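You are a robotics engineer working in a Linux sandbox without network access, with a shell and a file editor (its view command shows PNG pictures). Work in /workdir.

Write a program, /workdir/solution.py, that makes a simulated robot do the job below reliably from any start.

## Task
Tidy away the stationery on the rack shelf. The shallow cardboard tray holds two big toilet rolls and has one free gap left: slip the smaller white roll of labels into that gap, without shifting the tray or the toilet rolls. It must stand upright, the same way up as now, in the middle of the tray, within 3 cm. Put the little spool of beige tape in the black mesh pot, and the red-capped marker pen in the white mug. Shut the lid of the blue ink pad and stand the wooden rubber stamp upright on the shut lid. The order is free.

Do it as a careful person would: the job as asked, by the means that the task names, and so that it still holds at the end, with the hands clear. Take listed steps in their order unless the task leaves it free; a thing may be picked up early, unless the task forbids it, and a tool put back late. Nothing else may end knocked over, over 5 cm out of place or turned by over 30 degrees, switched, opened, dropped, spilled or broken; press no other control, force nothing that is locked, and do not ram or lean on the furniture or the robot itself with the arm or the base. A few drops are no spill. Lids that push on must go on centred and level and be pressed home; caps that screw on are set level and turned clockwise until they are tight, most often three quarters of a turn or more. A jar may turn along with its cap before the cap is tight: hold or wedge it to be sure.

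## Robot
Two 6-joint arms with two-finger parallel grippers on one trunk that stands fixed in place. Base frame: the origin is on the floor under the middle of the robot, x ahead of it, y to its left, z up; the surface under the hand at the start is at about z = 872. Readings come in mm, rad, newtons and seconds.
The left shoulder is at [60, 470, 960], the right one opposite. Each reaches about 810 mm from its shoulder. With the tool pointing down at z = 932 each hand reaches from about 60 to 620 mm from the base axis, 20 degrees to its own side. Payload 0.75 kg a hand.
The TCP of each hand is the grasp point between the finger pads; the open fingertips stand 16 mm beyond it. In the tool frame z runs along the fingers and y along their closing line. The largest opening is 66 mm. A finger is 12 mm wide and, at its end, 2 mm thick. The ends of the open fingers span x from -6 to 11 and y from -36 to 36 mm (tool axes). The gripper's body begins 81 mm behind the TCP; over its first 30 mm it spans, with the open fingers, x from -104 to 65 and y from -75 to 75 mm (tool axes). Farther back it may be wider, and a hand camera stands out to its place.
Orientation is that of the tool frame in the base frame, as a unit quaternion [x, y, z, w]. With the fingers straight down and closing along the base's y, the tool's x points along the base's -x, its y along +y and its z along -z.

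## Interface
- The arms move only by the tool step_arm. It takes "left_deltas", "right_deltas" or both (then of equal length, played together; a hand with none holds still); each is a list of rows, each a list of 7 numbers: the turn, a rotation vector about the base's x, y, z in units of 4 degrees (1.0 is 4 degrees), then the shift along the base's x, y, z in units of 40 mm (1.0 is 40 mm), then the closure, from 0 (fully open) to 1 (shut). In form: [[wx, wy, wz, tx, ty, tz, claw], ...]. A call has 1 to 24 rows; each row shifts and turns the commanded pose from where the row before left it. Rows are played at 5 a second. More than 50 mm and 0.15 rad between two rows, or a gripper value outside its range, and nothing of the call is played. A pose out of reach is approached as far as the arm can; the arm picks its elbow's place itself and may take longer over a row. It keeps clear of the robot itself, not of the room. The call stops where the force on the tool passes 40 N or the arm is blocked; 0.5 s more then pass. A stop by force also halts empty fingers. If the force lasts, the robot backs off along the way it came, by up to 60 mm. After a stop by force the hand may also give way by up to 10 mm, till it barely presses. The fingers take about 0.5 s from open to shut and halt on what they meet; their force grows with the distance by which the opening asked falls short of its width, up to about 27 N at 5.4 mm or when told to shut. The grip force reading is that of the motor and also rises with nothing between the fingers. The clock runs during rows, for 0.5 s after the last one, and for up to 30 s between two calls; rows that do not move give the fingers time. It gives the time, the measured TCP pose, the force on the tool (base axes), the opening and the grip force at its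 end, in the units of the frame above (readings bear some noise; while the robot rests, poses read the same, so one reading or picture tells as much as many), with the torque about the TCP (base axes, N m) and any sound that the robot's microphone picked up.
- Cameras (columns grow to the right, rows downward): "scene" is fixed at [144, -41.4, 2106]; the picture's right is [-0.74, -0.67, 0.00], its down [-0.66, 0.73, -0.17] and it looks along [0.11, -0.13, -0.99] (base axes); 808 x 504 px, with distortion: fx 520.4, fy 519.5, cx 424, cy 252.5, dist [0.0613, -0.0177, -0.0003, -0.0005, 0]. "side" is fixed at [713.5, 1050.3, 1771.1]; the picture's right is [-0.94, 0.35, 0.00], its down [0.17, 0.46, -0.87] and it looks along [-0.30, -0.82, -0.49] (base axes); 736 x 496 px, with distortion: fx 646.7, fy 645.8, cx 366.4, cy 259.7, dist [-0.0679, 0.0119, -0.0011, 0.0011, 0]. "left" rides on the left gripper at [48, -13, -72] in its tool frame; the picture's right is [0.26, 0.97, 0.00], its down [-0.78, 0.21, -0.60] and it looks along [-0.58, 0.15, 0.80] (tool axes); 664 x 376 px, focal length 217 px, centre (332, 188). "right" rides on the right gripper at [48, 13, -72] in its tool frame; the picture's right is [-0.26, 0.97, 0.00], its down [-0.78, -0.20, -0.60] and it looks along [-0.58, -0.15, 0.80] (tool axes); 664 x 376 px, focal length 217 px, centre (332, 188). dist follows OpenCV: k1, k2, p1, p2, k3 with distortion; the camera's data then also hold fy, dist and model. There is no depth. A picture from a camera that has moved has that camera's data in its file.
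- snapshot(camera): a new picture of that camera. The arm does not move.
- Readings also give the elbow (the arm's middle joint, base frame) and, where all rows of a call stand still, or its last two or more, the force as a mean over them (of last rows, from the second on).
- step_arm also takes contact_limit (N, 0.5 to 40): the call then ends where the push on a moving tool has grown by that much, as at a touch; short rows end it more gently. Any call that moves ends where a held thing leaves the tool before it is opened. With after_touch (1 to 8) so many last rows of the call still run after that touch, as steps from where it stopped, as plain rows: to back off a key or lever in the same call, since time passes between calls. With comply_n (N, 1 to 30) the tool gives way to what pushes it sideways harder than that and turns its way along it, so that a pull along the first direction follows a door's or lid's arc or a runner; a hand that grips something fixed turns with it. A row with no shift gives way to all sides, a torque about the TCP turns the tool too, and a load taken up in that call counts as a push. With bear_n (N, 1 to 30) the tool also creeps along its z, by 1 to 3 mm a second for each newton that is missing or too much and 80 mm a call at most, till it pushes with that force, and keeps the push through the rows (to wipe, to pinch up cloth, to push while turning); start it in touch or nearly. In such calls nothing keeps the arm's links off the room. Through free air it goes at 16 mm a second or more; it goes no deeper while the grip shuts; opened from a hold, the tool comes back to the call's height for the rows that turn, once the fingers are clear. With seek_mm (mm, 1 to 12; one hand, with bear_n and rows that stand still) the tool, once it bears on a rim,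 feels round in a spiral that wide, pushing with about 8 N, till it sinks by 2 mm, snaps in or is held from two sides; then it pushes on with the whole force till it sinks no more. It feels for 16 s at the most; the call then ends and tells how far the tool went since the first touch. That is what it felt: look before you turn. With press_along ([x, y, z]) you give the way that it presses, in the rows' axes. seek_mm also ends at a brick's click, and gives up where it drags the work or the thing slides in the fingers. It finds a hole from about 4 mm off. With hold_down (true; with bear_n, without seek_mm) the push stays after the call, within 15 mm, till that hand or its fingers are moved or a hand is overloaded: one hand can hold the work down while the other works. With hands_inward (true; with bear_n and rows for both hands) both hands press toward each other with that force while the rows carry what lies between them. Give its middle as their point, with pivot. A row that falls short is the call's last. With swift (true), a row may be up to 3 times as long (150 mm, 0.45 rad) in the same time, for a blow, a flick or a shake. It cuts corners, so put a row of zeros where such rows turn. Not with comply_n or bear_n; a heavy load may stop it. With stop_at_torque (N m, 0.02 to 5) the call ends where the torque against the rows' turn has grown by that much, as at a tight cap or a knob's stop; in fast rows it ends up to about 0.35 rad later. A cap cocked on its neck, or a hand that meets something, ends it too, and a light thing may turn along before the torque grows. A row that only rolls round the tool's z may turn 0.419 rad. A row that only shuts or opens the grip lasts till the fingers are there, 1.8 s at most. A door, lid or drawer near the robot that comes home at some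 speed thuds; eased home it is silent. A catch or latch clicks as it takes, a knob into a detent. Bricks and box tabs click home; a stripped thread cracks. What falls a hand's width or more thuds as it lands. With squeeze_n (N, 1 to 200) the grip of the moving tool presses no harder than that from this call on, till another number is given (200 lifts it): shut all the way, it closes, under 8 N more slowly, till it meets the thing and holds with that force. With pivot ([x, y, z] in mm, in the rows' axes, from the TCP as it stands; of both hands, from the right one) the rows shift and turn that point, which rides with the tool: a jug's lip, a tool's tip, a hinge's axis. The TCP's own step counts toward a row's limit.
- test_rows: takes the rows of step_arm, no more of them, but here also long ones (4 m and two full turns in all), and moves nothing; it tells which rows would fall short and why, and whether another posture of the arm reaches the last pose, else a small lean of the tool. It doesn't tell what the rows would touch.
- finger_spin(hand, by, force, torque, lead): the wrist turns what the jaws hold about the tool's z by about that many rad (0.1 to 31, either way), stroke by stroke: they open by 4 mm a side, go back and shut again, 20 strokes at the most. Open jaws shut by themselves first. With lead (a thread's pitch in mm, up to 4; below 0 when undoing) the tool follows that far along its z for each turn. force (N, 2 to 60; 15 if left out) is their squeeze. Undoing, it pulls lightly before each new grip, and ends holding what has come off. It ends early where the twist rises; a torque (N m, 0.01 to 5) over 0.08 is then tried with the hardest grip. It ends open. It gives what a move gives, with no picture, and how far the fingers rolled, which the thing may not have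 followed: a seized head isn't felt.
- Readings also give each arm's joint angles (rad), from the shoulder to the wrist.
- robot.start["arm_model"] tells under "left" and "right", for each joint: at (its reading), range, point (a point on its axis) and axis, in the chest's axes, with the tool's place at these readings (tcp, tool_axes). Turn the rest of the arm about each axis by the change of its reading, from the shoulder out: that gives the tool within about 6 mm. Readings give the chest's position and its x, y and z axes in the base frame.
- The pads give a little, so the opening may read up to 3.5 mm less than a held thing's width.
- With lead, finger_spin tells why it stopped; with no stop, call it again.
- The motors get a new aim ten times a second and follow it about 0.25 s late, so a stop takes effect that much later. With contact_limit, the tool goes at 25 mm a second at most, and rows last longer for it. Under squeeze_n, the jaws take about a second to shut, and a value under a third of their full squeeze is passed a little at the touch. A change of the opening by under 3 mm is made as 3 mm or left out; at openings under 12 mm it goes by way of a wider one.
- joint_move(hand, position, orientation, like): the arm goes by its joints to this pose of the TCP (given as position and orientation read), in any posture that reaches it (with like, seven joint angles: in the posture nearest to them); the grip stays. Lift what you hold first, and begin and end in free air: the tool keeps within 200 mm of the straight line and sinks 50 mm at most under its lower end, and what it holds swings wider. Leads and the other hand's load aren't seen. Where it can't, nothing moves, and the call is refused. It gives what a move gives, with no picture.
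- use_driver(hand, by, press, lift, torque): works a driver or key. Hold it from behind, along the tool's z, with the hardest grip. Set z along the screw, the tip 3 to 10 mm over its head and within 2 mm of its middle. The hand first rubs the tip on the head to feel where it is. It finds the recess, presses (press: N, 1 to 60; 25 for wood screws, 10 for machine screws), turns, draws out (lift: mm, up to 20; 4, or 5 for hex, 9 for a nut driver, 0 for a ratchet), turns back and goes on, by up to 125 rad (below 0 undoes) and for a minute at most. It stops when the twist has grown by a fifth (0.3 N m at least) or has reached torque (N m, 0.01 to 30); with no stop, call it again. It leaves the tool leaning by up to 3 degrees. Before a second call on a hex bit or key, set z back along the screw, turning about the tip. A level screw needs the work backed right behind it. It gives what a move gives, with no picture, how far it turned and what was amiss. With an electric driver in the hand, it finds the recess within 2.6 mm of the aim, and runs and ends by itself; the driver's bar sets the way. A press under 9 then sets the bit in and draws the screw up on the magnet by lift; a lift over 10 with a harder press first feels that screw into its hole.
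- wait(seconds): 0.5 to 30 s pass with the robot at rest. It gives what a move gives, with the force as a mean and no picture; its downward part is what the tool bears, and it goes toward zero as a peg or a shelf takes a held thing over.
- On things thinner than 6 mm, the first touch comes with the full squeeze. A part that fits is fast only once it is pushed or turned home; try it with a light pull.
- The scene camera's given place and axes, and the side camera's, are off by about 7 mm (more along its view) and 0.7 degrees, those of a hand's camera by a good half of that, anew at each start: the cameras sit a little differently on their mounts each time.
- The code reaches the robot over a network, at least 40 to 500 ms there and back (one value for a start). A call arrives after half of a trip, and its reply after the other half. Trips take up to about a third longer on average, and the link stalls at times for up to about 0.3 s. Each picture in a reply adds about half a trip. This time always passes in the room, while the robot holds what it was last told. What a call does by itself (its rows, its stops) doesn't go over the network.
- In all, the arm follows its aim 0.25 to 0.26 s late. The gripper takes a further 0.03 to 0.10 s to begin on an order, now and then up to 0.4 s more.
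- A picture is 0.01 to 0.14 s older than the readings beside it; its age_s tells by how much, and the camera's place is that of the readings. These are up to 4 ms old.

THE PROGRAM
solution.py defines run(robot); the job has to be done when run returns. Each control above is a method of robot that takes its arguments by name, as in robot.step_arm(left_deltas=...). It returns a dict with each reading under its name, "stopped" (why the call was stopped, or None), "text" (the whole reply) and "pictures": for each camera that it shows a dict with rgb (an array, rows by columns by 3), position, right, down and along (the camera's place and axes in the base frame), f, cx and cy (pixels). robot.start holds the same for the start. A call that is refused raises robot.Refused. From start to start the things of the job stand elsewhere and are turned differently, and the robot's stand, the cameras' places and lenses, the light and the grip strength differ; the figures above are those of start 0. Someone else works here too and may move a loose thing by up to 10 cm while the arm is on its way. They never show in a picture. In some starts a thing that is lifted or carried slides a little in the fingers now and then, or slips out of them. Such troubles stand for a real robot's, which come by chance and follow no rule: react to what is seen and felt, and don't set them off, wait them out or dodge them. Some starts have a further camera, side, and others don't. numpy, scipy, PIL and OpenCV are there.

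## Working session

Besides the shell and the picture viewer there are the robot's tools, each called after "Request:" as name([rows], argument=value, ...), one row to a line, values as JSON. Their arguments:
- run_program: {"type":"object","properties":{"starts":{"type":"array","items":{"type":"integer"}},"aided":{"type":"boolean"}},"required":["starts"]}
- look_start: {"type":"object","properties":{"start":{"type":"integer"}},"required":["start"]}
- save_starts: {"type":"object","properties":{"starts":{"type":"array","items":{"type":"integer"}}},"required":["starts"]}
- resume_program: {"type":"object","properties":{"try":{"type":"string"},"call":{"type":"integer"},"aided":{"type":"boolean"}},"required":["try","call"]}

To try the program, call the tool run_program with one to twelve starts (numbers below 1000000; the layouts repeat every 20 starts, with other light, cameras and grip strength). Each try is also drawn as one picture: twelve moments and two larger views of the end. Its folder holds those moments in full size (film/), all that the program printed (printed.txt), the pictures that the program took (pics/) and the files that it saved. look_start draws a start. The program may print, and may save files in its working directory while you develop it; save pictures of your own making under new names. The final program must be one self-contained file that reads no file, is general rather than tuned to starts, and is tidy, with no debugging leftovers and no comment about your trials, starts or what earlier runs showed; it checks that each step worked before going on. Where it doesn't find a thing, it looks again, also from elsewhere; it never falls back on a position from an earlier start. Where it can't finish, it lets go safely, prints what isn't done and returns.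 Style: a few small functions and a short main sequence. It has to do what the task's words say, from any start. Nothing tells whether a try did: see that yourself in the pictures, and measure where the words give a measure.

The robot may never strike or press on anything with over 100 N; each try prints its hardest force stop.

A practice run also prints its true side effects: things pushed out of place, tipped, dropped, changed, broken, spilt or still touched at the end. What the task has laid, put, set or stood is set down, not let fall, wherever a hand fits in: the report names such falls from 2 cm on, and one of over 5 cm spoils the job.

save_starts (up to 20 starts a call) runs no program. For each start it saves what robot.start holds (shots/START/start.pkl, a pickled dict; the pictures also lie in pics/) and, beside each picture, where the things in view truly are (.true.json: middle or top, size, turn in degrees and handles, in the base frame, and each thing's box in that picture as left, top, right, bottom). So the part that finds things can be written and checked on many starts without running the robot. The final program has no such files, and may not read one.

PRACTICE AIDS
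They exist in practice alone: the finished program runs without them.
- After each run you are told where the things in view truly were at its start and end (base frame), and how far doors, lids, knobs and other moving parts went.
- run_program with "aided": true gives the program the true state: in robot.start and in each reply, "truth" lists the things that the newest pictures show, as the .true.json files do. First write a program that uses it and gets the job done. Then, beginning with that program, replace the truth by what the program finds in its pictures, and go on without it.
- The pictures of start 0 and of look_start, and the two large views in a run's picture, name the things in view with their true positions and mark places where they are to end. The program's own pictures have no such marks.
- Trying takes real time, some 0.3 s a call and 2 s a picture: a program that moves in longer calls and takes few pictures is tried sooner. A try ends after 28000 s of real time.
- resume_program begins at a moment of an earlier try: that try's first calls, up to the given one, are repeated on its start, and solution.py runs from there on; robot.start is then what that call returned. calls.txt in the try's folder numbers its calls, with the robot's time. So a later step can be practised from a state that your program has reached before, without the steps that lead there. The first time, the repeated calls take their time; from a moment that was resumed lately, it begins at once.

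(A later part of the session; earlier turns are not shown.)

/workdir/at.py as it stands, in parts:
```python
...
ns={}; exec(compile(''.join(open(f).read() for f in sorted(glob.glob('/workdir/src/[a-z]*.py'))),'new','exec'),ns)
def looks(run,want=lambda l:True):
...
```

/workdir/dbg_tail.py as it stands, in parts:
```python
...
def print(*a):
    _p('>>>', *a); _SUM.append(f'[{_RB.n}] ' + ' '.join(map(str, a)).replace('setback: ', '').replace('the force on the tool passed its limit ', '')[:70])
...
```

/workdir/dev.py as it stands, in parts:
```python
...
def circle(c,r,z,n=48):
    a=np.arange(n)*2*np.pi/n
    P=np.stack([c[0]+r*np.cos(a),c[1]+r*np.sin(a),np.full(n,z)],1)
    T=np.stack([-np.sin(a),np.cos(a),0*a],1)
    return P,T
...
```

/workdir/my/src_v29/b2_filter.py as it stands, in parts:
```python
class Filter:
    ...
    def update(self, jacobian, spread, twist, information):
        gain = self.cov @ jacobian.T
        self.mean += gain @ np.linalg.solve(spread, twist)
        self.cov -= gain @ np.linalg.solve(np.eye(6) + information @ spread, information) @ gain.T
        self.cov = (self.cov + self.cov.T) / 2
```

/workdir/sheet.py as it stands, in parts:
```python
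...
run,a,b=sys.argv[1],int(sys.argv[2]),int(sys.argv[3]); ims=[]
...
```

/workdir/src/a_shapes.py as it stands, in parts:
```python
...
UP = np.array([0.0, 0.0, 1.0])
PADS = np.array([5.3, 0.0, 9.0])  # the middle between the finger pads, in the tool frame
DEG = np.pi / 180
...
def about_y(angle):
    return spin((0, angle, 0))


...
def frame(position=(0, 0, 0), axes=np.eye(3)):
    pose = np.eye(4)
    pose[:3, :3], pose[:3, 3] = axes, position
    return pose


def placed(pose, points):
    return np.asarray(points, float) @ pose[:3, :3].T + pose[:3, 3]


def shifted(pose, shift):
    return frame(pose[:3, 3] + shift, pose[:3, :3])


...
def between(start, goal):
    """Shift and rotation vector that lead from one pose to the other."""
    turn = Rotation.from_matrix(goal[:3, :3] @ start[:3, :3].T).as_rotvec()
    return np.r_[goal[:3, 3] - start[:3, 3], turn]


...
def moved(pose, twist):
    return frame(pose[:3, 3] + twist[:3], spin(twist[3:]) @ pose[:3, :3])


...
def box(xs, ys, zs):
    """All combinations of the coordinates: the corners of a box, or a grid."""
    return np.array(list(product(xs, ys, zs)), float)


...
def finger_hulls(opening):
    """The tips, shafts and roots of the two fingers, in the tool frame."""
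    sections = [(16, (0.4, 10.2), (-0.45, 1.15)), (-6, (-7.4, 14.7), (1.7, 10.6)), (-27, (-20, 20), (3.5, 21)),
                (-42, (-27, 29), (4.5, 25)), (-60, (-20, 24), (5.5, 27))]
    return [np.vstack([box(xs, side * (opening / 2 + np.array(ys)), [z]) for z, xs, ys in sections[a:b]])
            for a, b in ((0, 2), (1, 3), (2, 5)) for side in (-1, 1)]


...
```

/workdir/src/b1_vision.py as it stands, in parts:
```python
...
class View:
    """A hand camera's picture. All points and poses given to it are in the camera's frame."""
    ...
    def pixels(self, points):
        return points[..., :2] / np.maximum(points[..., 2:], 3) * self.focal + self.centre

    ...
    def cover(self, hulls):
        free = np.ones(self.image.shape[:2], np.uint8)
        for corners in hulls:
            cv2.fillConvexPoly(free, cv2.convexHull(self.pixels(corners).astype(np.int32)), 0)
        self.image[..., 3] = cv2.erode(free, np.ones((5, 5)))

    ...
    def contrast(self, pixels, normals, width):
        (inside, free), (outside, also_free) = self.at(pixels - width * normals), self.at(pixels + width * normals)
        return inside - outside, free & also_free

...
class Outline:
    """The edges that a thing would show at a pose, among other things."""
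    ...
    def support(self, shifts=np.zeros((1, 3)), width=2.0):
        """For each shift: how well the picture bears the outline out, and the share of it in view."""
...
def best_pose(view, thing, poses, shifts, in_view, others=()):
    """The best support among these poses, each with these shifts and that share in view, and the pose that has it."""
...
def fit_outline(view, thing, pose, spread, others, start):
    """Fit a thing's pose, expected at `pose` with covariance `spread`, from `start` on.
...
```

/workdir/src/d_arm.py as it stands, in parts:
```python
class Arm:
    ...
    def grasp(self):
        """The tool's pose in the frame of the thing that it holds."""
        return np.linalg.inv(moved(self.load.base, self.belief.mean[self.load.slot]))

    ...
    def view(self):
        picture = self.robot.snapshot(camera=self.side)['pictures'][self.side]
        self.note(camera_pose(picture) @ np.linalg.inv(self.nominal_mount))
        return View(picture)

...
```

```bash
cd /workdir && cat src/e_world.py src/f_handling.py
```

```text
# ---------------------------------------------------------------- the things on the shelf

class World:
    """The arms and the things, and what the pictures have told about them."""

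    FOUND, HINTED, KEPT = 0.76, 0.62, 0.55
    FIT_NOISE = np.diag(np.square([0.3, 0.3, 0.6, 0.3 * DEG, 0.3 * DEG, 0.3 * DEG]))
    HELD = (2, 2, 2, 4, 4, 4)
    LEVELS = (0, 4, 17, 102)
    LOOKOUTS = ((440, -290), (280, -280), (280, -70), (420, -90), (300, -520), (490, -540), (310, 130), (430, 130),
                (200, 40), (200, -200), (210, -420), (230, -660), (400, -660), (560, -400), (520, -140))

    def __init__(self, robot):
        self.belief, self.view = Filter(), None
        self.arms = self.right, self.left = Arm(robot, 'right', self.belief), Arm(robot, 'left', self.belief)
        self.working, self.full_sweeps = self.right, 0
        self.rolls = [toilet_roll(), toilet_roll()]
        self.labels, self.tape, self.pot, self.mug = label_roll(), tape_spool(), pen_pot(), mug()
        self.pen, self.stamp, self.pad = marker_pen(), rubber_stamp(), ink_pad()
        self.tray, self.rack, self.pad_place = cardboard_tray(), rack(), None
        self.things = [*self.rolls, self.pad, self.labels, self.mug, self.pot, self.tape, self.pen, self.stamp]
        for thing in self.things:
            thing.slot = self.belief.add(np.zeros((6, 6)))

    def pose(self, thing):
        if thing is self.tray:
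            a, b = sorted((self.pose(roll)[:3, 3] for roll in self.rolls), key=lambda place: place[1])
            return frame((a + b) / 2, about_z(np.arctan2(b[1] - a[1], b[0] - a[0])))
        pose = moved(thing.base, self.belief.mean[thing.slot])
        return thing.holder.pose() @ pose if thing.holder else pose

    def expect(self, thing, pose, sigma, holder=None):
        """Start afresh on a thing's pose, given in the holder's frame if it has one."""
        thing.base, thing.holder, thing.missing = pose, holder, False
        self.belief.fade(thing.slot, 0, np.multiply(sigma, (1, 1, 1, DEG, DEG, DEG)))

    def doubt(self, thing, sigma):
        """Allow for a thing having been nudged."""
        turn = sigma * DEG if thing.key else 0
        self.belief.cov[thing.slot, thing.slot] += np.diag(np.square([sigma, sigma, 0, 0, 0, turn]))

    def scene(self, without=(), seen_from=np.eye(4)):
        known = [thing for thing in self.things if not thing.missing]
        known += [self.tray] if all(roll.base is not None for roll in self.rolls) else []
        return [(thing, np.linalg.inv(seen_from) @ self.pose(thing)) for thing in known if thing not in without]

    def outline(self, thing, camera):
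        return Outline(self.view, thing, np.linalg.inv(camera) @ self.pose(thing), self.scene([thing], camera))

    def fit(self, arm, thing, start, least, in_view):
        """Fit a thing from the pose `start` on. A fit with the support and the share in view asked is taken in,
        and these two are returned."""
        def relative():
            return np.linalg.inv(arm.camera()) @ self.pose(thing)
        jacobian = self.belief.jacobian(relative, (arm.offsets, arm.drift, arm.mount, thing.slot))
        spread = jacobian @ self.belief.cov @ jacobian.T + self.FIT_NOISE
        others = self.scene([thing], arm.camera())
        twist, information = fit_outline(self.view, thing, relative(), spread, others, start)
        (support,), (share,) = Outline(self.view, thing, moved(relative(), twist), others).support()
        if support < least * thing.clarity or share < in_view or twist @ np.linalg.solve(spread, twist) > 30:
            return None
        self.belief.update(jacobian, spread, twist, information)
        return support / thing.clarity, share

    def track(self, arm, thing, shifts):
        """Look for a thing at small shifts from where it is expected."""
        camera = arm.camera()
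        shifts = shifts @ camera[:3, :3]
        support, share = self.outline(thing, camera).support(shifts)
        best = shifts[np.argmax(support * (share > 0.25) - 0.004 * np.linalg.norm(shifts, axis=1))]
        return bool(self.fit(arm, thing, shifted(np.linalg.inv(camera) @ self.pose(thing), best), self.KEPT, 0.25))

    def free_spots(self, thing, area):
        """Patches of the places in an area where a thing could rest: on the shelf or, once moved, on other things."""
        others = [(other, np.linalg.inv(pose)) for other, pose in self.scene([thing])
                  if not other.holder and not (other is self.tray and thing in self.rolls)]

        def clearance(points, things):
            return np.min([np.full(len(points), 99), *(other.distance(placed(to, points)) for other, to in things)], 0)
        steps = box(np.arange(-22.5, 23, 3), np.arange(-22.5, 23, 3), [0])
        levels = SHELF + np.array(self.LEVELS if thing.handled else [0])
        for tile in box(*(np.arange(low + 24, high + 24, 48) for low, high in area.T), levels):
            spots = tile + steps
            if tile[2] > SHELF:
                spots = spots[clearance(spots - 2.5 * UP, [pair for pair in others if not pair[0].hollow]) < 0]
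            if len(spots):
                spots = spots[(clearance(spots + 9 * UP, others) > 3) & (clearance(spots + 2 * UP, others) > 0)]
            if len(spots):
                yield spots

    def candidates(self, arm, thing, patches, rest, yaws):
        """The best supported poses of a thing on patches of places."""
        to_camera, found = np.linalg.inv(arm.camera()), []
        others = self.scene([thing], arm.camera())
        for spots in patches:
            keys = placed(to_camera, spots + placed(rest, (thing.key or thing.parts[0].centre[2]) * UP))
            tints, keep = (values[0] for values in self.view.at(self.view.pixels(keys)[None]))
            keep &= np.linalg.norm(keys, axis=1) < 480
            if thing.key:
                keep &= likeness(tints - tint(STEEL), thing.parts[0].tint - tint(STEEL)) > 0.8
            for yaw in yaws if keep.any() else ():
                pose = to_camera @ frame(spots.mean(0), about_z(yaw)) @ rest
                shifts = (spots[keep] - spots.mean(0)) @ to_camera[:3, :3].T
                support, share = Outline(self.view, thing, pose, others).support(shifts, 2.5)
                scores = support * np.clip(share / 0.3 - 1.2, 0, 1)
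                found.append((scores.max(), shifted(pose, shifts[scores.argmax()])))
        return [pose for score, pose in sorted(found, key=lambda item: -item[0])[:3] if score > 0.35 * thing.clarity]

    def search(self, arm, thing, radius=None):
        """Look for a thing all over the shelf, or within a radius of its last place, and take the best fit.

        Doubtful fits are kept as hints."""
        def state():
            return thing.parts, thing.base, thing.missing, self.belief.mean.copy(), self.belief.cov.copy()
        before, fits, known = state(), [(0, state())], thing.base is not None
        last = self.pose(thing) if known else np.eye(4)
        unmoved = [] if thing.missing else [np.linalg.inv(arm.camera()) @ last]
        patches = list(self.free_spots(thing, last[:2, 3] + [[-radius], [radius]] if radius else WORK_AREA))
        for parts, rest, yaws in thing.rests if known else thing.rests[:1]:
            thing.parts = parts
            sigma = (50, 50, 0.3, 0.1, 0.1, 30 if thing.key else 0) if rest[2, 2] == 1 else (50, 50, 5, 10, 10, 30)
            for pose in unmoved + self.candidates(arm, thing, patches, rest, heading_of(last) + np.array(yaws) * DEG):
                thing.parts = parts
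                self.expect(thing, arm.camera() @ pose, sigma)
                support, share = self.fit(arm, thing, pose, self.HINTED, 0.4) or (0, 0)
                if support > self.FOUND and share > 0.6:
                    fits.append((support, state()))
                elif support:
                    thing.hints.append((support * min(share, 0.7), parts, self.pose(thing), sigma))
                thing.parts, thing.base, thing.missing, self.belief.mean[:], self.belief.cov[:] = before
        support, best = max(fits, key=lambda fit: fit[0])
        thing.parts, thing.base, thing.missing, self.belief.mean[:], self.belief.cov[:] = best
        return support > 0

    def pose_in_hand(self, arm):
        """The load's pose in the tool frame: as before, unless the picture shows it swung round the closing line."""
        held, lens, shifts = np.linalg.inv(arm.grasp()), arm.lens(), box(*3 * [range(-6, 7, 3)])
        poses = [np.linalg.inv(lens) @ frame(PADS, about_y(angle * DEG)) @ shifted(held, -PADS)
                 for angle in (0, *range(-132, -11, 6), *range(12, 133, 6))]
        before, _ = best_pose(self.view, arm.load, poses[:1], shifts, 0.25)
        support, swung = best_pose(self.view, arm.load, poses[1:], shifts, 0.4)
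        return lens @ swung if support > max(self.HINTED * arm.load.clarity, before + 0.15) else held

    def look(self, arm):
        """Take a picture. Returns the things that it shows, and those that it should show but does not."""
        self.view, shown, absent = arm.view(), [], []
        span = np.arange(-12, 12.1, 1.5)
        if arm.calibrations < 3 and arm.opening > arm.WIDE - 1:
            arm.calibrations += self.track(arm, arm.fingers, box(span, span, span))
        self.view.cover([placed(np.linalg.inv(arm.lens()), hull) for hull in finger_hulls(arm.opening)])
        if arm.load:
            self.expect(arm.load, self.pose_in_hand(arm), self.HELD, arm)
        for thing in sorted(self.things, key=lambda thing: (thing.missing, not thing.holder)):
            if thing.stowed or thing.holder not in (None, arm):
                continue
            if thing.missing:
                shown += [thing] if self.search(arm, thing) else []
                continue
            (support,), (share,) = self.outline(thing, arm.camera()).support()
            shifts = box(span[::2], span[::2], span[::2]) if thing.holder else box(span, span, [0])
            if share > 0.25 and self.track(arm, thing, shifts):
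                shown.append(thing)
            elif share > 0.4 and not thing.holder:
                if self.search(arm, thing, 140):
                    shown.append(thing)
                elif support < 0.25 * thing.clarity:
                    absent.append(thing)
        if self.pad_place is None and self.pad in shown:
            self.pad_place = self.pose(self.pad)
        return shown, absent

    def watch(self, arm, thing, planned):
        """Look, and give up an approach if the thing is no longer where the plan has it.

        If it is missed again at a place where it has since been found, the view is to blame."""
        self.doubt(thing, 1)
        absent, place = self.look(arm)[1], planned[:3, 3]
        if thing in absent and all(np.linalg.norm(place - earlier) > 12 for earlier in thing.missed_at):
            thing.missed_at.append(place)
            raise Setback(f'the {thing.name} is not to be seen')
        if apart(planned, self.pose(thing), 60) > 16:
            raise Setback(f'the {thing.name} has moved')

    def distance(self, arm, thing):
        return np.linalg.norm(self.pose(thing)[:3, 3] - arm.chain.shoulder)

    def use(self, arm):
        """Make room for an arm by sending the other one home."""
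        if arm is not self.working:
            self.working.travel(self.working.home)
        self.working = arm
        return arm

    def sweep(self, things):
        """Look from place after place until none of the things is missing; at last, go by the best hints."""
        places, slant = np.array(self.LOOKOUTS), (0.25, -0.25, 0.7)[self.full_sweeps % 3]
        for thing in things:
            thing.hints.clear()
        if things[0].base is not None:
            places = places[np.argsort(np.linalg.norm(places + (20, 0) - self.pose(things[0])[:2, 3], axis=1))]
        for x, y in places:
            if not any(thing.missing for thing in things):
                return
            arm = self.use(self.left if y > 0 else self.right)
            arm.travel(frame((x, y, SHELF + 245), tool_axes(-slant if y > 0 else slant)))
            self.look(arm)
        self.full_sweeps += 1
        for thing in things:
            if thing.missing and thing.hints:
                _, thing.parts, pose, sigma = max(thing.hints, key=lambda hint: hint[0])
                self.expect(thing, pose, sigma)
        if any(thing.missing for thing in things):
            raise Lost('not found: ' + ', '.join(thing.name for thing in things if thing.missing))

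    def viewpoints(self, arm, thing):
        """Poses from which the hand's camera has a close and free view of a thing, the best first."""
        place, rated = self.pose(thing)[:3, 3], []
        self.view.cover([placed(np.linalg.inv(arm.lens()), hull) for hull in finger_hulls(arm.opening)])
        x, y, _ = place - arm.chain.shoulder
        held = arm.load and np.linalg.inv(arm.lens()) @ np.linalg.inv(arm.grasp())
        for turn, shift in product((0, -0.7, 0.7), box((-60, -20, 20, 60), (-70, 0, 70), (170, 205))):
            axes = tool_axes(np.arctan2(y, x) + turn)
            pose = arm.aloft(frame(place + axes @ shift * (1, 1, -1), axes))
            camera, joints = pose @ arm.lens(), arm.solve(pose)
            others = self.scene([thing, arm.load], camera) + ([(arm.load, held)] if arm.load else [])
            relative = np.linalg.inv(camera) @ self.pose(thing)
            share = Outline(self.view, thing, relative, others).support()[1][0]
            slant = np.hypot(*(camera[:2, 3] - place[:2]))
            if abs(pose[1, 3] + 115) < 585 and (joints == joints.clip(*Chain.RANGE)).all():
                rated.append((share - slant / 700 - 0.02 * np.abs(joints - arm.joints).sum(), pose))
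        return [pose for _, pose in sorted(rated, key=lambda item: -item[0])]

    def inspect(self, thing):
        """Make sure of a thing's place by a look from close by; returns the arm that looked."""
        self.doubt(thing, 4)
        for choice in (0, 5, 12, 0):
            self.sweep([thing])
            arm = self.use(min(self.arms, key=lambda arm: (not arm.load, self.distance(arm, thing))))
            poses = self.viewpoints(arm, thing)
            if poses:
                arm.travel(poses[min(choice, len(poses) - 1)])
                if thing in self.look(arm)[0]:
                    return arm
            thing.missing = choice > 0
        raise Setback(f'no clear view of the {thing.name}')


# ---------------------------------------------------------------- planning and handling

PICK_HEIGHTS, PLACE_HEIGHTS = (110, 60, 25, 0), (112, 75, 40, 12, 0)
TOO_RISKY, REACH = 90, 800


def pinch(point, heading, tilt=0.0, roll=0.0, depth=11):
    """The tool's pose when a point lies between the pads, `depth` beyond the TCP."""
    axes = tool_axes(heading, tilt, roll)
    return frame(point - axes @ (5.3, 0, depth), axes)


def all_round(pose, cost=0.0):
    return [(frame(axes=about_z(turn * DEG)) @ pose, cost) for turn in range(0, 360, 10)]


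def way_in(arm, pose, heights, direction=UP):
    """Poses that lead down to a pose."""
    return [arm.chain.within_reach(shifted(pose, h * direction)) if h else pose for h in heights]


def risk_meter(world, arm, opening, without=(), load=np.zeros((0, 3))):
    """A function that rates a list of tool poses by how near they come to joint limits and obstacles."""
    hand = gripper_skin(opening)
    obstacles = []
    for thing, pose in world.scene(without) + [(world.rack, frame(SHELF * UP))]:
        corners = placed(pose, np.vstack(thing.hulls()))
        obstacles.append((thing, np.linalg.inv(pose), corners.min(0) - 20, corners.max(0) + 20))

    def risk(poses):
        joints = np.array([arm.solve(pose) for pose in poses])
        beyond = np.maximum(Chain.RANGE[0] - joints, joints - Chain.RANGE[1]).max()
        total = 4 * np.exp(min(beyond / 0.08, 0)) + 2000 * max(beyond, 0) + 2 * np.abs(joints[:, 3]).max()
        total += 200 * (np.abs(np.diff(joints, axis=0)) > 1).any()
        overreach = [arm.chain.overreach(pose) for pose in poses]
        total += 10 * np.exp(min(overreach[-1], 0) / 12) + 10 * max(*overreach, 0)
        points = np.vstack([placed(pose, hand) for pose in poses] + [placed(pose, load) + 8 * UP for pose in poses])
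        heights = placed(poses[-1], hand)[:, 2] - SHELF
        total += 10 * max(-heights.min(), 0) ** 2
        gaps = [heights[hand[:, 2] < -10].min()]
        low_corner, high_corner = points.min(0), points.max(0)
        for thing, to_thing, low, high in obstacles:
            if (low < high_corner).all() and (high > low_corner).all():
                near = points[points[:, 2] < high[2]]
                near = near[((near > low) & (near < high)).all(1)]
                gaps.append(thing.distance(placed(to_thing, near)).min(initial=30))
        return total + sum(40 * np.exp(-gap / 3) if gap > 0 else 150 - 30 * gap for gap in gaps)
    return risk


def minimise(cost, bounds, start=None):
    best = differential_evolution(cost, bounds, x0=start, seed=0, popsize=max(8, 24 // len(bounds)), tol=0.02,
                                  maxiter=6 * len(bounds), mutation=(0.4, 0.9), recombination=0.85, polish=False)
    return best.fun, best.x


@dataclass
class Errand:
    """Taking a thing to a target and setting it down.

    `grasps` holds families of tool poses in the thing's frame, each pose with a cost; those of a family serve
    equally well for setting down. The fingers open to `opening` round a `width`. `goal(values, grasp)` gives the
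    thing's last pose and its cost, for values within `bounds`; the thing comes in against `direction`."""

    world: World
    thing: Thing
    target: Thing
    grasps: list
    opening: float
    width: float
    goal: callable
    bounds: list
    direction: tuple = (0, 0, 1)
    touches_down: bool = True

    def placing_cost(self, arm, grasp):
        load = placed(np.linalg.inv(grasp), skin(self.thing.hulls(), 7))
        risk = risk_meter(self.world, arm, self.width + 10, [self.thing], load)

        def cost(values):
            pose, extra = self.goal(values, grasp)
            return extra + risk(way_in(arm, pose @ grasp, PLACE_HEIGHTS, np.array(self.direction)))
        return cost

    def choose(self):
        """The arm, the grasp and the goal's values that are best for both ends of the errand.

        A pose of the tool that has been tried in vain is less welcome the next time."""
        def stale(pose):
            return sum(12 * np.exp(-apart(pose, earlier, 150) / 40) for earlier in self.thing.tried)
        world, picks, best = self.world, [], (2 * TOO_RISKY, None)
        for arm in world.arms:
            if max(world.distance(arm, self.thing), world.distance(arm, self.target)) < REACH:
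                risk = risk_meter(world, arm, self.opening, [self.thing])
                for family in self.grasps:
                    poses = [(world.pose(self.thing) @ grasp, extra) for grasp, extra in family]
                    costs = [extra + stale(pose) + risk(way_in(arm, pose, PICK_HEIGHTS)) for pose, extra in poses]
                    picks.append((min(costs), arm, family[np.argmin(costs)][0]))
        for cost, arm, grasp in sorted(picks, key=lambda pick: pick[0]):
            if cost < min(best[0] - 8, TOO_RISKY):
                placing, values = minimise(self.placing_cost(arm, grasp), self.bounds)
                if placing < TOO_RISKY and cost + placing < best[0]:
                    best = cost + placing, arm, grasp, values
        if best[1] is None:
            raise Setback(f'no safe way to take the {self.thing.name}')
        return best[1:]

    def pick(self, arm, grasp):
        world, thing = self.world, self.thing
        planned = world.pose(thing)
        thing.tried.append(planned @ grasp)
        world.use(arm).travel(way_in(arm, planned @ grasp, PICK_HEIGHTS)[0])
        for height in PICK_HEIGHTS[1:-1]:
            arm.line(shifted(world.pose(thing) @ grasp, height * UP))
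            world.watch(arm, thing, planned)
            if arm.opening > self.opening + 3:
                arm.grip(self.opening)
        arm.land(world.pose(thing) @ grasp)
        world.watch(arm, thing, planned)
        arm.grip(0)
        if abs(arm.opening - self.width) > 4:
            arm.grip(self.opening)
            raise Setback(f'the fingers missed the {thing.name}')
        origin = world.pose(thing)
        world.expect(thing, np.linalg.inv(arm.pose()) @ origin, world.HELD, arm)
        arm.load, thing.handled = thing, True
        if succeeds(arm.line, shifted(arm.pose(), 15 * UP), 5):
            world.look(arm)
        return origin

    def place(self, arm, values):
        world, direction = self.world, np.array(self.direction)
        world.inspect(self.target)
        planned, grasp = world.pose(self.target), arm.grasp()
        cost, values = minimise(self.placing_cost(arm, grasp), self.bounds, values)
        if cost > TOO_RISKY + 20:
            raise Setback(f'no safe way to set the {self.thing.name} down')

        def tool(height):
            return shifted(self.goal(values, arm.grasp())[0] @ arm.grasp(), height * direction)
        world.use(arm).travel(tool(PLACE_HEIGHTS[0]))
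        for height in PLACE_HEIGHTS[:-1]:
            arm.settle(tool(height), 12, 2)
            world.watch(arm, self.target, planned)
            if apart(grasp, arm.grasp(), 60) > 20 or self.placing_cost(arm, arm.grasp())(values) > cost + 40:
                raise Setback(f'the {self.thing.name} has slid in the fingers')
        arm.settle(tool(0), 4, 1.3, (12, 12) if self.touches_down else (10, 5, 5))

    def put_back(self, arm, origin):
        self.world.use(arm).travel(origin @ arm.grasp())
        arm.land(origin @ arm.grasp())

    def release(self, arm):
        self.world.expect(self.thing, self.world.pose(self.thing), (3, 3, 1.5, 3, 3, 5 if self.thing.key else 0))
        arm.load = None
        arm.grip(self.width + 10)
        succeeds(arm.line, shifted(arm.pose(), 35 * UP), 9)
        arm.back_off()

    def run(self):
        self.world.sweep([self.target])
        self.world.inspect(self.thing)
        arm, grasp, values = self.choose()
        origin = self.pick(arm, grasp)
        for _ in range(4):
            if arm.load and succeeds(self.place, arm, values):
                return self.release(arm)
        if arm.load:
            succeeds(self.put_back, arm, origin)
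        if arm.load:
            self.release(arm)
        raise Setback(f'the {self.thing.name} has to be taken again')
```

```bash
cd /workdir && cat src/g_job.py; cat at.py
```

```text
# ---------------------------------------------------------------- the job

def labels_are_in_gap(world):
    for thing in (*world.rolls, world.labels):
        world.inspect(thing)
    pose = np.linalg.inv(world.pose(world.tray)) @ world.pose(world.labels)
    return np.hypot(*pose[:2, 3]) < 27 and pose[2, 3] < 10 and pose[2, 2] > 0.98


def put_labels_in_gap(world):
    """One finger goes into the core, not so deep that it wedges. The roll comes in where the gap widens."""
    def goal(values, _):
        return world.pose(world.tray) @ frame((0, 17, 4.5), about_z(values[0])), 0
    grasps = [all_round(pinch((-1.2, side * 22, 41.5), 0, depth=16)) for side in (-1, 1)]
    direction = UP + 0.3 * world.pose(world.tray)[:3, 1]
    Errand(world, world.labels, world.rolls[0], grasps, 38, 24, goal, [(-np.pi, np.pi)], direction).run()


def holds(world, container, thing, shows_in):
    """Whether a thing is not to be seen on the shelf, while it shows in the container at the pose in view."""
    for _ in range(2):
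        if not thing.missing:
            return False
        thing.stowed = False
        arm = world.inspect(container)
        pose = np.linalg.inv(arm.camera()) @ world.pose(container)
        if thing.missing and shows_in(pose):
            thing.stowed = True
            return True
    return False


def stow(world, thing, container, grasps, opening, width, stem, least_fall):
    """Lower a thing into a container as far as the hand fits. `stem(grasp)` is the frame at its lower end."""
    def goal(values, grasp):
        yaw, lean_x, lean_y, x, y, fall = values
        foot = world.pose(container)[:3, 3] + (x, y, container.hollow[1] + 1 + fall)
        pose = frame(foot, spin((lean_x, lean_y, 0)) @ about_z(yaw)) @ np.linalg.inv(stem(grasp))
        return pose, 0.6 * fall + 2 * max(fall - 38, 0) + 12 * np.hypot(lean_x, lean_y) + 0.3 * np.hypot(x, y)
    bounds = [(-np.pi, np.pi), (-0.35, 0.35), (-0.35, 0.35), (-14, 14), (-14, 14), (least_fall, 46)]
    Errand(world, thing, container, grasps, opening, width, goal, bounds, touches_down=least_fall < 5).run()
    thing.missing = True


def tape_is_in_pot(world):
    bottom = lathe((30, 10), (30, 35))
    return holds(world, world.pot, world.tape, lambda pot: world.view.area(placed(pot, bottom), BEIGE) > 500)


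def put_tape_in_pot(world):
    """The spool is held by its upper pin, so that the fingers follow it into the pot."""
    grasps = [all_round(pinch((0, 0, 32 + 5 * np.cos(tilt) + 5 * np.sin(tilt)), 0, tilt), 10 * tilt)
              for tilt in np.array([10, 20, 30, 40]) * DEG]
    stow(world, world.tape, world.pot, grasps, 18, 6.5, lambda _: np.eye(4), 18)


def pen_is_in_mug(world):
    def sticks_out_of(cup):
        def best(poses, shifts, in_view):
            return best_pose(world.view, world.pen, cup @ poses, shifts @ cup[:3, :3].T, in_view, [(world.mug, cup)])
        support, pose = best(across_rim, box(*2 * [range(-36, 37, 3)], [0]), 0.4)
        if support > 0.42:
            world.expect(world.pen, world.pose(world.mug) @ np.linalg.inv(cup) @ pose, (5, 5, 2, 5, 5, 8))
            return False
        return best(standing, box(*3 * [range(-9, 10, 3)]), 0.12)[0] > 0.42
    across_rim = [frame(95 * UP, about_z(yaw * DEG)) @ frame((-44, 0, 0)) for yaw in range(0, 360, 8)]
    standing = [frame(10 * UP, about_z(yaw * DEG) @ about_y(lean * DEG)) @ np.linalg.inv(end)
                for yaw, lean, end in product(ANY_YAW, (3, 12, 21), PEN_ENDS)]
    return holds(world, world.mug, world.pen, sticks_out_of)


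def find_handle(world):
    """Narrow the room that is kept for the mug's handle to the sides where a look leaves it possible."""
    camera = world.inspect(world.mug).camera()
    cup, others = np.linalg.inv(camera) @ world.pose(world.mug), world.scene((), camera)
    handles = [mug_handle(yaw * DEG) for yaw in range(0, 360, 6)]
    support, share = np.hstack([Outline(world.view, handle, cup, others).support() for handle in handles])
    scores = np.where(share > 0.3, support, 0.2)
    possible = [handle.parts[0] for handle, score in zip(handles, scores) if score > 0.7 * scores.max()]
    world.mug.solids = [world.mug.parts[0], *possible]


def put_pen_in_mug(world):
    """The pen is taken aslant near one end, so that the other end can hang down; the cap's clip grips badly."""
    def grasp_at(x, tilt, roll, lean):
        pose = frame(PEN_AXIS * UP, about_x(lean)) @ pinch((x, 0, 0), np.pi * (x > 44), tilt, roll, depth=16)
        lowest = placed(pose, np.vstack(finger_hulls(17)))[:, 2].min()
        return pose @ frame((0, 0, (1.5 - lowest) / pose[2, 2])), 8 * roll + 40 * abs(lean) + 7 * (x < 44)
    grasps = [[grasp_at(x, tilt * DEG, roll, lean * DEG) for lean in range(-24, 25, 8)]
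              for x, tilt, roll in product((14, 76, -6, 94), (20, 31, 42, 8), (0, np.pi))]
    if world.pen.handled and apart(world.pose(world.pen), world.pose(world.mug), 0) < 190:
        find_handle(world)
    stow(world, world.pen, world.mug, grasps, 32, 17, lambda grasp: PEN_ENDS[int(grasp[0, 3] < 44)], 2)


def lid_angle(world):
    return next(angle for angle, parts in PAD_FORMS.items() if parts is world.pad.parts)


def lid_is_shut(world):
    world.search(world.inspect(world.pad), world.pad, 95)
    return lid_angle(world) == SHUT


def approach_pad(world, stroke, bounds, opening):
    """Plan a stroke of the fingers at the ink pad and bring them to its start; returns the arm and the stroke.

    `stroke(values)` gives the tool's poses and their cost, for values within `bounds`."""
    def plan(arm):
        past_all, past_others = risk_meter(world, arm, opening), risk_meter(world, arm, opening, [world.pad])

        def cost(values):
            poses, extra = stroke(values)
            return extra + past_all(way_in(arm, poses[0], PICK_HEIGHTS)) + past_others(poses[::2])
        return *minimise(cost, bounds), arm
    plans = [plan(arm) for arm in world.arms if world.distance(arm, world.pad) < REACH]
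    risk, values, arm = min(plans, key=lambda item: item[0], default=(np.inf, None, None))
    if risk > TOO_RISKY:
        raise Setback('no safe way to the ink pad')
    planned = world.pose(world.pad)
    world.use(arm).travel(shifted(stroke(values)[0][0], PICK_HEIGHTS[0] * UP))
    arm.grip(opening)
    for height in (55, 30, 0):
        arm.settle(shifted(stroke(values)[0][0], height * UP), 12, 2)
        world.watch(arm, world.pad, planned)
    return arm, [arm.chain.within_reach(pose) for pose in stroke(values)[0]]


def raise_lid(world):
    """The open lid is pinched by its side wall and stood upright; the pad comes along toward its place."""
    def stroke(values):
        side, roll, slant, share, turn = values
        pad, axes = world.pose(world.pad), about_x(slant) @ about_z(np.copysign(np.pi / 2, roll))
        grasp = frame((np.copysign(53.2, side), -44, 5.5 - 4.9 * abs(np.sin(slant))) - axes @ (5.3, 0, 16), axes)
        back = between(pad, world.pad_place)
        twist = np.r_[share * back[:2], 2, 0, 0, back[5] + turn]
        poses = [moved(pad, k * twist) @ lid_frame(angle + k * (UPRIGHT - angle)) @ grasp
                 for k in np.linspace(0, 1, 20)]
        return [poses[0] @ frame((0, 0, -14)), *poses], 10 * (1 - share) + 50 * turn ** 2 + 10 * abs(slant)
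    angle = lid_angle(world)
    arm, poses = approach_pad(world, stroke, [(-1, 1), (-1, 1), (-0.95, 0.95), (0, 1), (-0.9, 0.9)], 16)
    arm.settle(poses[1], 4)
    before = world.pose(world.pad) @ lid_frame(angle)
    arm.grip(0)
    arm.follow(poses[2:])
    after = poses[-1] @ np.linalg.inv(poses[1]) @ before @ np.linalg.inv(lid_frame(UPRIGHT))
    world.expect(world.pad, frame((*after[:2, 3], SHELF), about_z(heading_of(after))), (8, 8, 0.3, 0.1, 0.1, 8))
    world.pad.parts = PAD_FORMS[UPRIGHT]
    arm.grip(16)
    arm.line(arm.pose() @ frame((0, 0, -30)), 6)
    arm.withdraw()


def shut_lid(world):
    """The shut fingertips come down behind the lid and lead it round its hinge."""
    def stroke(values):
        tips = [placed(world.pose(world.pad) @ lid_frame(angle), (0, -54, 8)) for angle in np.linspace(122, 0, 21)]
        return [pinch(tip + 5 * np.sin(values[1]) * UP, *values, depth=16) for tip in tips], 20 * values[1]
    if lid_angle(world) == FLAT:
        return raise_lid(world)
    if abs(between(world.pad_place, world.pose(world.pad))[5]) > 26 * DEG and succeeds(raise_lid, world):
        return
    arm, poses = approach_pad(world, stroke, [(-np.pi, np.pi), (0, 0.7), (-np.pi, np.pi)], 0)
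    arm.follow(poses)
    arm.line(poses[-1])
    world.pad.parts = PAD_FORMS[SHUT]
    arm.withdraw()


def pad_is_in_place(world):
    if not lid_is_shut(world):
        raise Lost('the lid is not shut')
    astray = between(world.pad_place, world.pose(world.pad))
    return np.linalg.norm(astray[:3]) < 38 and abs(np.sin(astray[5])) < 0.4


def push_pad_back(world):
    """The open fingers push against one side of the shut pad."""
    def stroke(values):
        side, roll, tilt = values
        pad, heading = world.pose(world.pad), round(side) * np.pi / 2
        facing, back = pad[:3, :3] @ about_z(heading), between(pad, world.pad_place)
        ahead, aside, _ = back[:3] @ facing
        ahead = max(ahead, 10)
        shift = facing @ (ahead, np.clip(aside, -0.4 * ahead, 0.4 * ahead), 0)
        twist = np.r_[shift, 0, 0, np.clip(np.arctan(np.tan(back[5])), -ahead / 150, ahead / 150)]
        tip = about_z(heading) @ (-8 - (36 if round(side) % 2 else 54.5), 0, 7)
        pusher = pinch(tip, heading, tilt, np.pi * (roll > 0), depth=16)
        poses = [moved(pad, share * twist) @ pusher for share in np.linspace(0, 1, 20)]
        return [shifted(poses[0], -16 * facing[:, 0]), *poses], 0.8 * np.linalg.norm(back[:3] - shift)
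    arm, poses = approach_pad(world, stroke, [(-2.49, 1.49), (-1, 1), (-0.4, 0.6)], 46)
    before = world.pose(world.pad)
    arm.follow(poses[1:])
    world.expect(world.pad, poses[-1] @ np.linalg.inv(poses[1]) @ before, (8, 8, 0.3, 0.1, 0.1, 8))
    arm.line(poses[-3])
    arm.withdraw()


def stamp_is_on_lid(world):
    if not lid_is_shut(world):
        raise Setback('the lid is not shut')
    world.inspect(world.stamp)
    pose = np.linalg.inv(world.pose(world.pad)) @ world.pose(world.stamp)
    return np.hypot(*pose[:2, 3]) < 20 and pose[2, 3] > 8 and pose[2, 2] > 0.98


def stand_stamp_on_lid(world):
    def goal(values, _):
        return world.pose(world.pad) @ frame((0, 0, 17), about_z(values[0])), 4 * abs(np.sin(values[0]))
    grasps = [all_round(pinch((0, 0, 60), 0, tilt * DEG, roll, depth=3), 0.35 * tilt + 4 * roll)
              for tilt, roll in product(range(0, 85, 12), (0, np.pi))]
    Errand(world, world.stamp, world.pad, grasps, 56, 29, goal, [(-np.pi, np.pi)]).run()


STEPS = (('the label roll is not in the gap', labels_are_in_gap, put_labels_in_gap),
         ('the tape is not in the pot', tape_is_in_pot, put_tape_in_pot),
         ('the lid is not shut', lid_is_shut, shut_lid),
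         ('the ink pad is out of its place', pad_is_in_place, push_pad_back),
         ('the stamp is not on the lid', stamp_is_on_lid, stand_stamp_on_lid),
         ('the pen is not in the mug', pen_is_in_mug, put_pen_in_mug))


def achieve(world, is_done, do, tries=5):
    """Do a step until a look shows that it is done."""
    for left in range(tries, -1, -1):
        try:
            if is_done(world):
                return True
            if left:
                do(world)
        except Setback as setback:
            print('setback:', setback)
            world.working.back_off()
            if isinstance(setback, Lost):
                break
    return False


def run(robot):
    world = World(robot)
    succeeds(world.sweep, world.things)
    for _ in ('do', 'make sure'):
        undone = [complaint for complaint, is_done, do in STEPS if not achieve(world, is_done, do)]
    succeeds(world.working.travel, world.working.home)
    print('not done: ' + '; '.join(undone) if undone else 'all done')
"""looks(run): yields (n, ns, world, arm, truth) with the present source, restored to each logged look"""
import pickle,glob,numpy as np
np.set_printoptions(precision=2, suppress=True, linewidth=200)
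ns={}; exec(compile(''.join(open(f).read() for f in sorted(glob.glob('/workdir/src/[a-z]*.py'))),'new','exec'),ns)
def looks(run,want=lambda l:True):
    st,L=pickle.load(open(f'/workdir/runs/{run}/log.pkl','rb'))
    class R: start=st
    w=ns['World'](R); arms={a.side:a for a in w.arms}
    for l in pickle.load(open(f'/workdir/runs/{run}/looks.pkl','rb')):
        if not want(l): continue
        arm=arms[l['side']]; r=L[l['n']-1][2]
        for a,j in zip(w.arms,l['joints']): a.joints=j; a.load=None
        arm.opening=l['opening']; arm.load=None if l['load'] is None else w.things[l['load']]
        w.belief.mean[:],w.belief.cov[:]=l['mean'],l['cov']
        for t,(base,h,m,s,hd,k) in zip(w.things,l['things']):
            t.base,t.holder,t.missing,t.stowed,t.handled,t.parts=base,arms.get(h),m,s,hd,t.rests[k][0]
        w.view=ns['View'](r['pictures'][arm.side])
        w.view.cover([ns['placed'](np.linalg.inv(arm.lens()),h) for h in ns['finger_hulls'](arm.opening)])
        yield l['n'],w,arm,{t['name']:t for t in r.get('truth') or []}
```

```bash
cd /workdir && ls runs/030_start216/pics | grep png | sed -n '1,200p' | tr '\n' ' ' | tail -c 900; echo; cat sheet.py; python - <<'E'
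import cv2,numpy as np
ims=[cv2.imread(f'runs/030_start216/pics/{n:03d}_right.png') for n in (199,202,208,216,221,226)]
ims=[i for i in ims if i is not None]
cv2.imwrite('my/a.jpg',np.vstack([np.hstack(ims[i:i+2]) for i in (0,2,4)]))
E
```

```text
ft.png 161_left.png 164_left.png 166_left.png 168_left.png 171_left.png 179_left.png 182_left.png 185_right.png 188_right.png 192_right.png 196_right.png 199_right.png 202_right.png 206_right.png 208_right.png 213_right.png 216_right.png 221_right.png 224_right.png 226_right.png 228_right.png 236_right.png 239_right.png 240_right.png 242_right.png 244_right.png 247_right.png 249_right.png 251_right.png 254_right.png 256_right.png 258_right.png 261_right.png 263_right.png 265_right.png 267_right.png 271_left.png 273_left.png 275_left.png 278_right.png 281_right.png 283_right.png 285_right.png 289_left.png 291_left.png 293_left.png 295_left.png 299_right.png 301_right.png 302_right.png 304_right.png 306_right.png 308_right.png 311_right.png 313_right.png 315_right.png 317_right.png 319_right.png 322_right.png 324_right.png 326_right.png 328_right.png 331_left.png 334_left.png 336_left.png 
import sys,glob,cv2,json,numpy as np
run,a,b=sys.argv[1],int(sys.argv[2]),int(sys.argv[3]); ims=[]
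for f in sorted(glob.glob(f'runs/{run}/pics/*.png')):
    n=int(f.split('/')[-1][:3])
    if a<=n<=b:
        im=cv2.resize(cv2.imread(f),(498,282)); j=json.load(open(f[:-3]+'json'))
        cv2.putText(im,f"{n} {np.round(j['position']).astype(int).tolist()}",(4,276),0,.55,(0,255,255),2); ims.append(im)
while len(ims)%3: ims.append(ims[0]*0)
cv2.imwrite('my/a.jpg',np.vstack([np.hstack(ims[i:i+3]) for i in range(0,len(ims),3)]))
```

View /workdir/my/a.jpg

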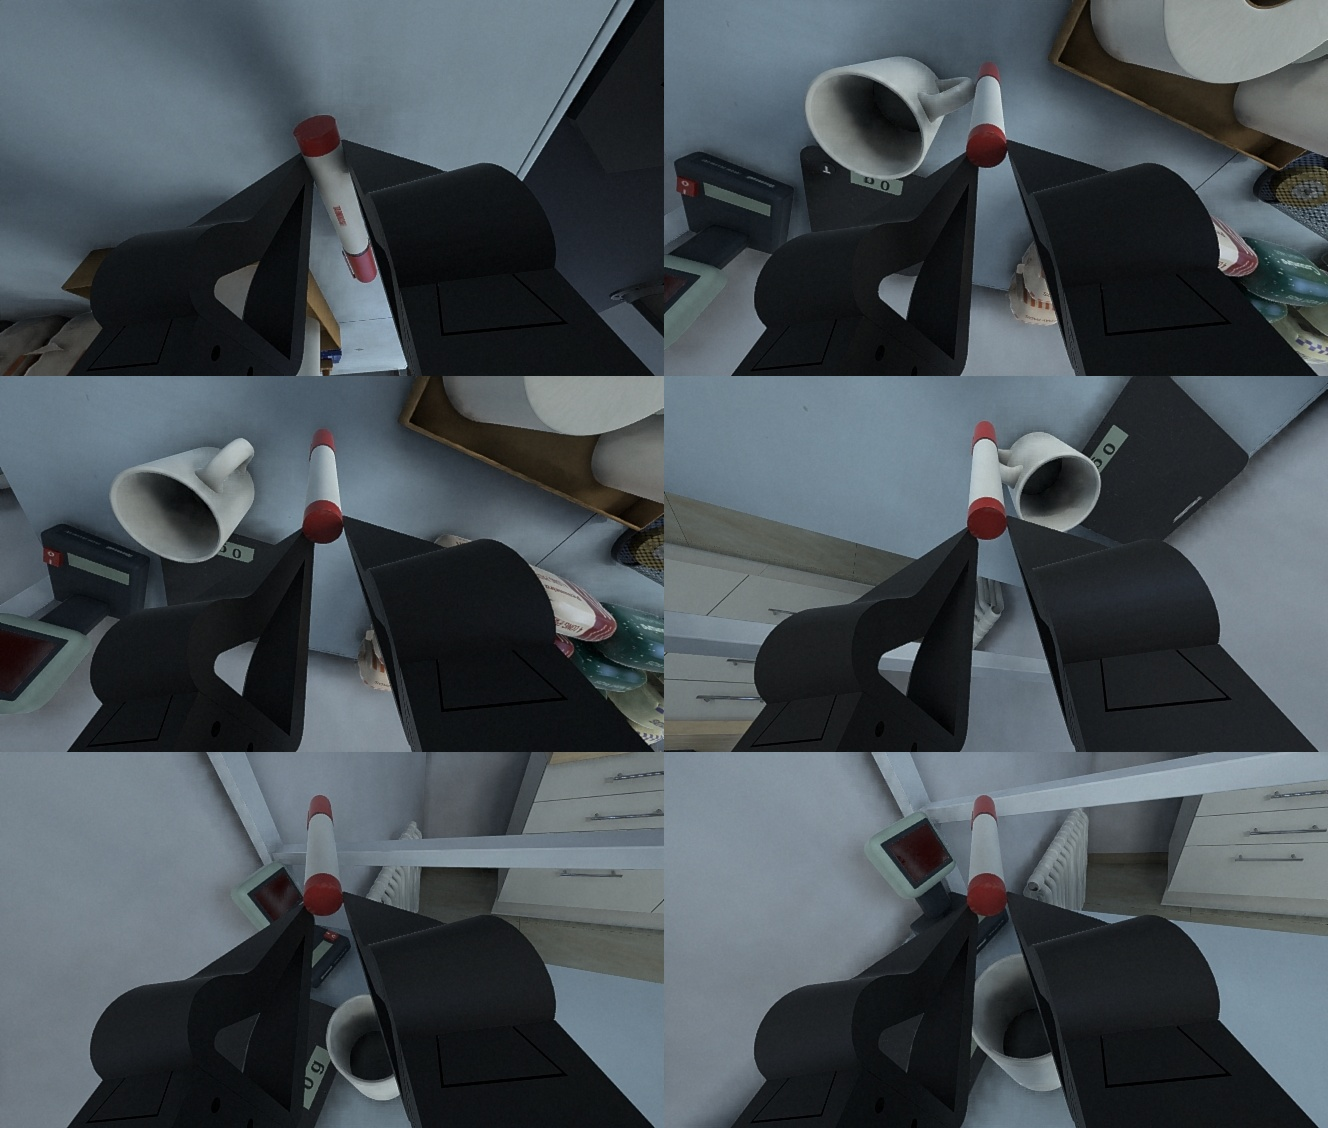

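```bash
cd /workdir && export OMP_NUM_THREADS=1 && cat > sw2.py <<'E'
from at import *
import json,cv2,glob,time
globals().update({k:ns[k] for k in 'placed frame Outline UP shifted box View best_pose finger_hulls DEG about_y PADS apart fit_outline moved between'.split()})
def pic(run,n):
    j=json.load(open(f'runs/{run}/pics/{n:03d}_right.json')); j['rgb']=cv2.imread(f'runs/{run}/pics/{n:03d}_right.png')[:,:,::-1]; return j
for n,w,arm,T in looks('033_start216',lambda l:l['n']==170): pass
print(np.linalg.inv(arm.grasp()))
ims=[]
for n in (199,202,208,221):
    p=pic('030_start216',n); w.view=View(p); w.view.cover([placed(np.linalg.inv(arm.lens()),h) for h in finger_hulls(16)])
    held,lens,shifts=np.linalg.inv(arm.grasp()),arm.lens(),box(*3*[range(-12,13,3)])
    poses=[np.linalg.inv(lens)@frame(PADS,about_y(a*DEG))@shifted(held,-PADS) for a in range(-132,133,6)]
    s,q=best_pose(w.view,arm.load,poses,shifts,.4)
    tw,_=fit_outline(w.view,arm.load,q,np.diag(np.square([4,4,4,6*DEG,6*DEG,6*DEG])),[],q)
    q2=moved(q,tw); o=Outline(w.view,arm.load,q2)
    print(n,s,np.degrees(between(held,lens@q)[3:]),o.support(),np.degrees(between(held,lens@q2)[3:]),placed(lens@q2,(94,0,8.75)))
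    im=cv2.resize(p['rgb'][20:300,220:440,::-1].copy(),None,fx=2,fy=2)
    seen,free=w.view.contrast(w.view.pixels(o.points)[None],o.normals,np.hypot(2,.8*217/o.points[:,2:]))
    m=ns['likeness'](seen,o.contrasts)[0]
    for px,mm,f in zip(w.view.pixels(o.points),m,free[0]):
        cv2.circle(im,tuple(((px-(220,20))*2+.5).astype(int).tolist()),2,(128,128,128) if not f else (0,int(255*max(mm,0)),int(255*(1-max(mm,0)))),-1)
    ims.append(im)
cv2.imwrite('my/a.jpg',np.hstack(ims))
E
python sw2.py
```

```text
[[  0.99   0.01  -0.16 -85.73]
 [  0.01  -1.    -0.01  -0.8 ]
 [ -0.16   0.01  -0.99  30.89]
 [  0.     0.     0.     1.  ]]
199 0.5936361392847427 [0. 0. 0.] (array([0.65]), array([0.5])) [-0.07  0.16 -0.55] [6.78 0.29 6.41]
202 0.38722035829978224 [-0. 84.  0.] (array([0.56]), array([0.92])) [-0.49 83.55 -0.23] [14.7   0.65 18.3 ]
208 0.39589898272410634 [-0. 84.  0.] (array([0.48]), array([0.9])) [-0.66 85.33 -0.52] [18.01  0.99  8.87]
221 0.3115280739574475 [-0. 42.  0.] (array([0.24]), array([0.46])) [-0.14 41.82  0.48] [ 4.73  0.64 21.29]
```

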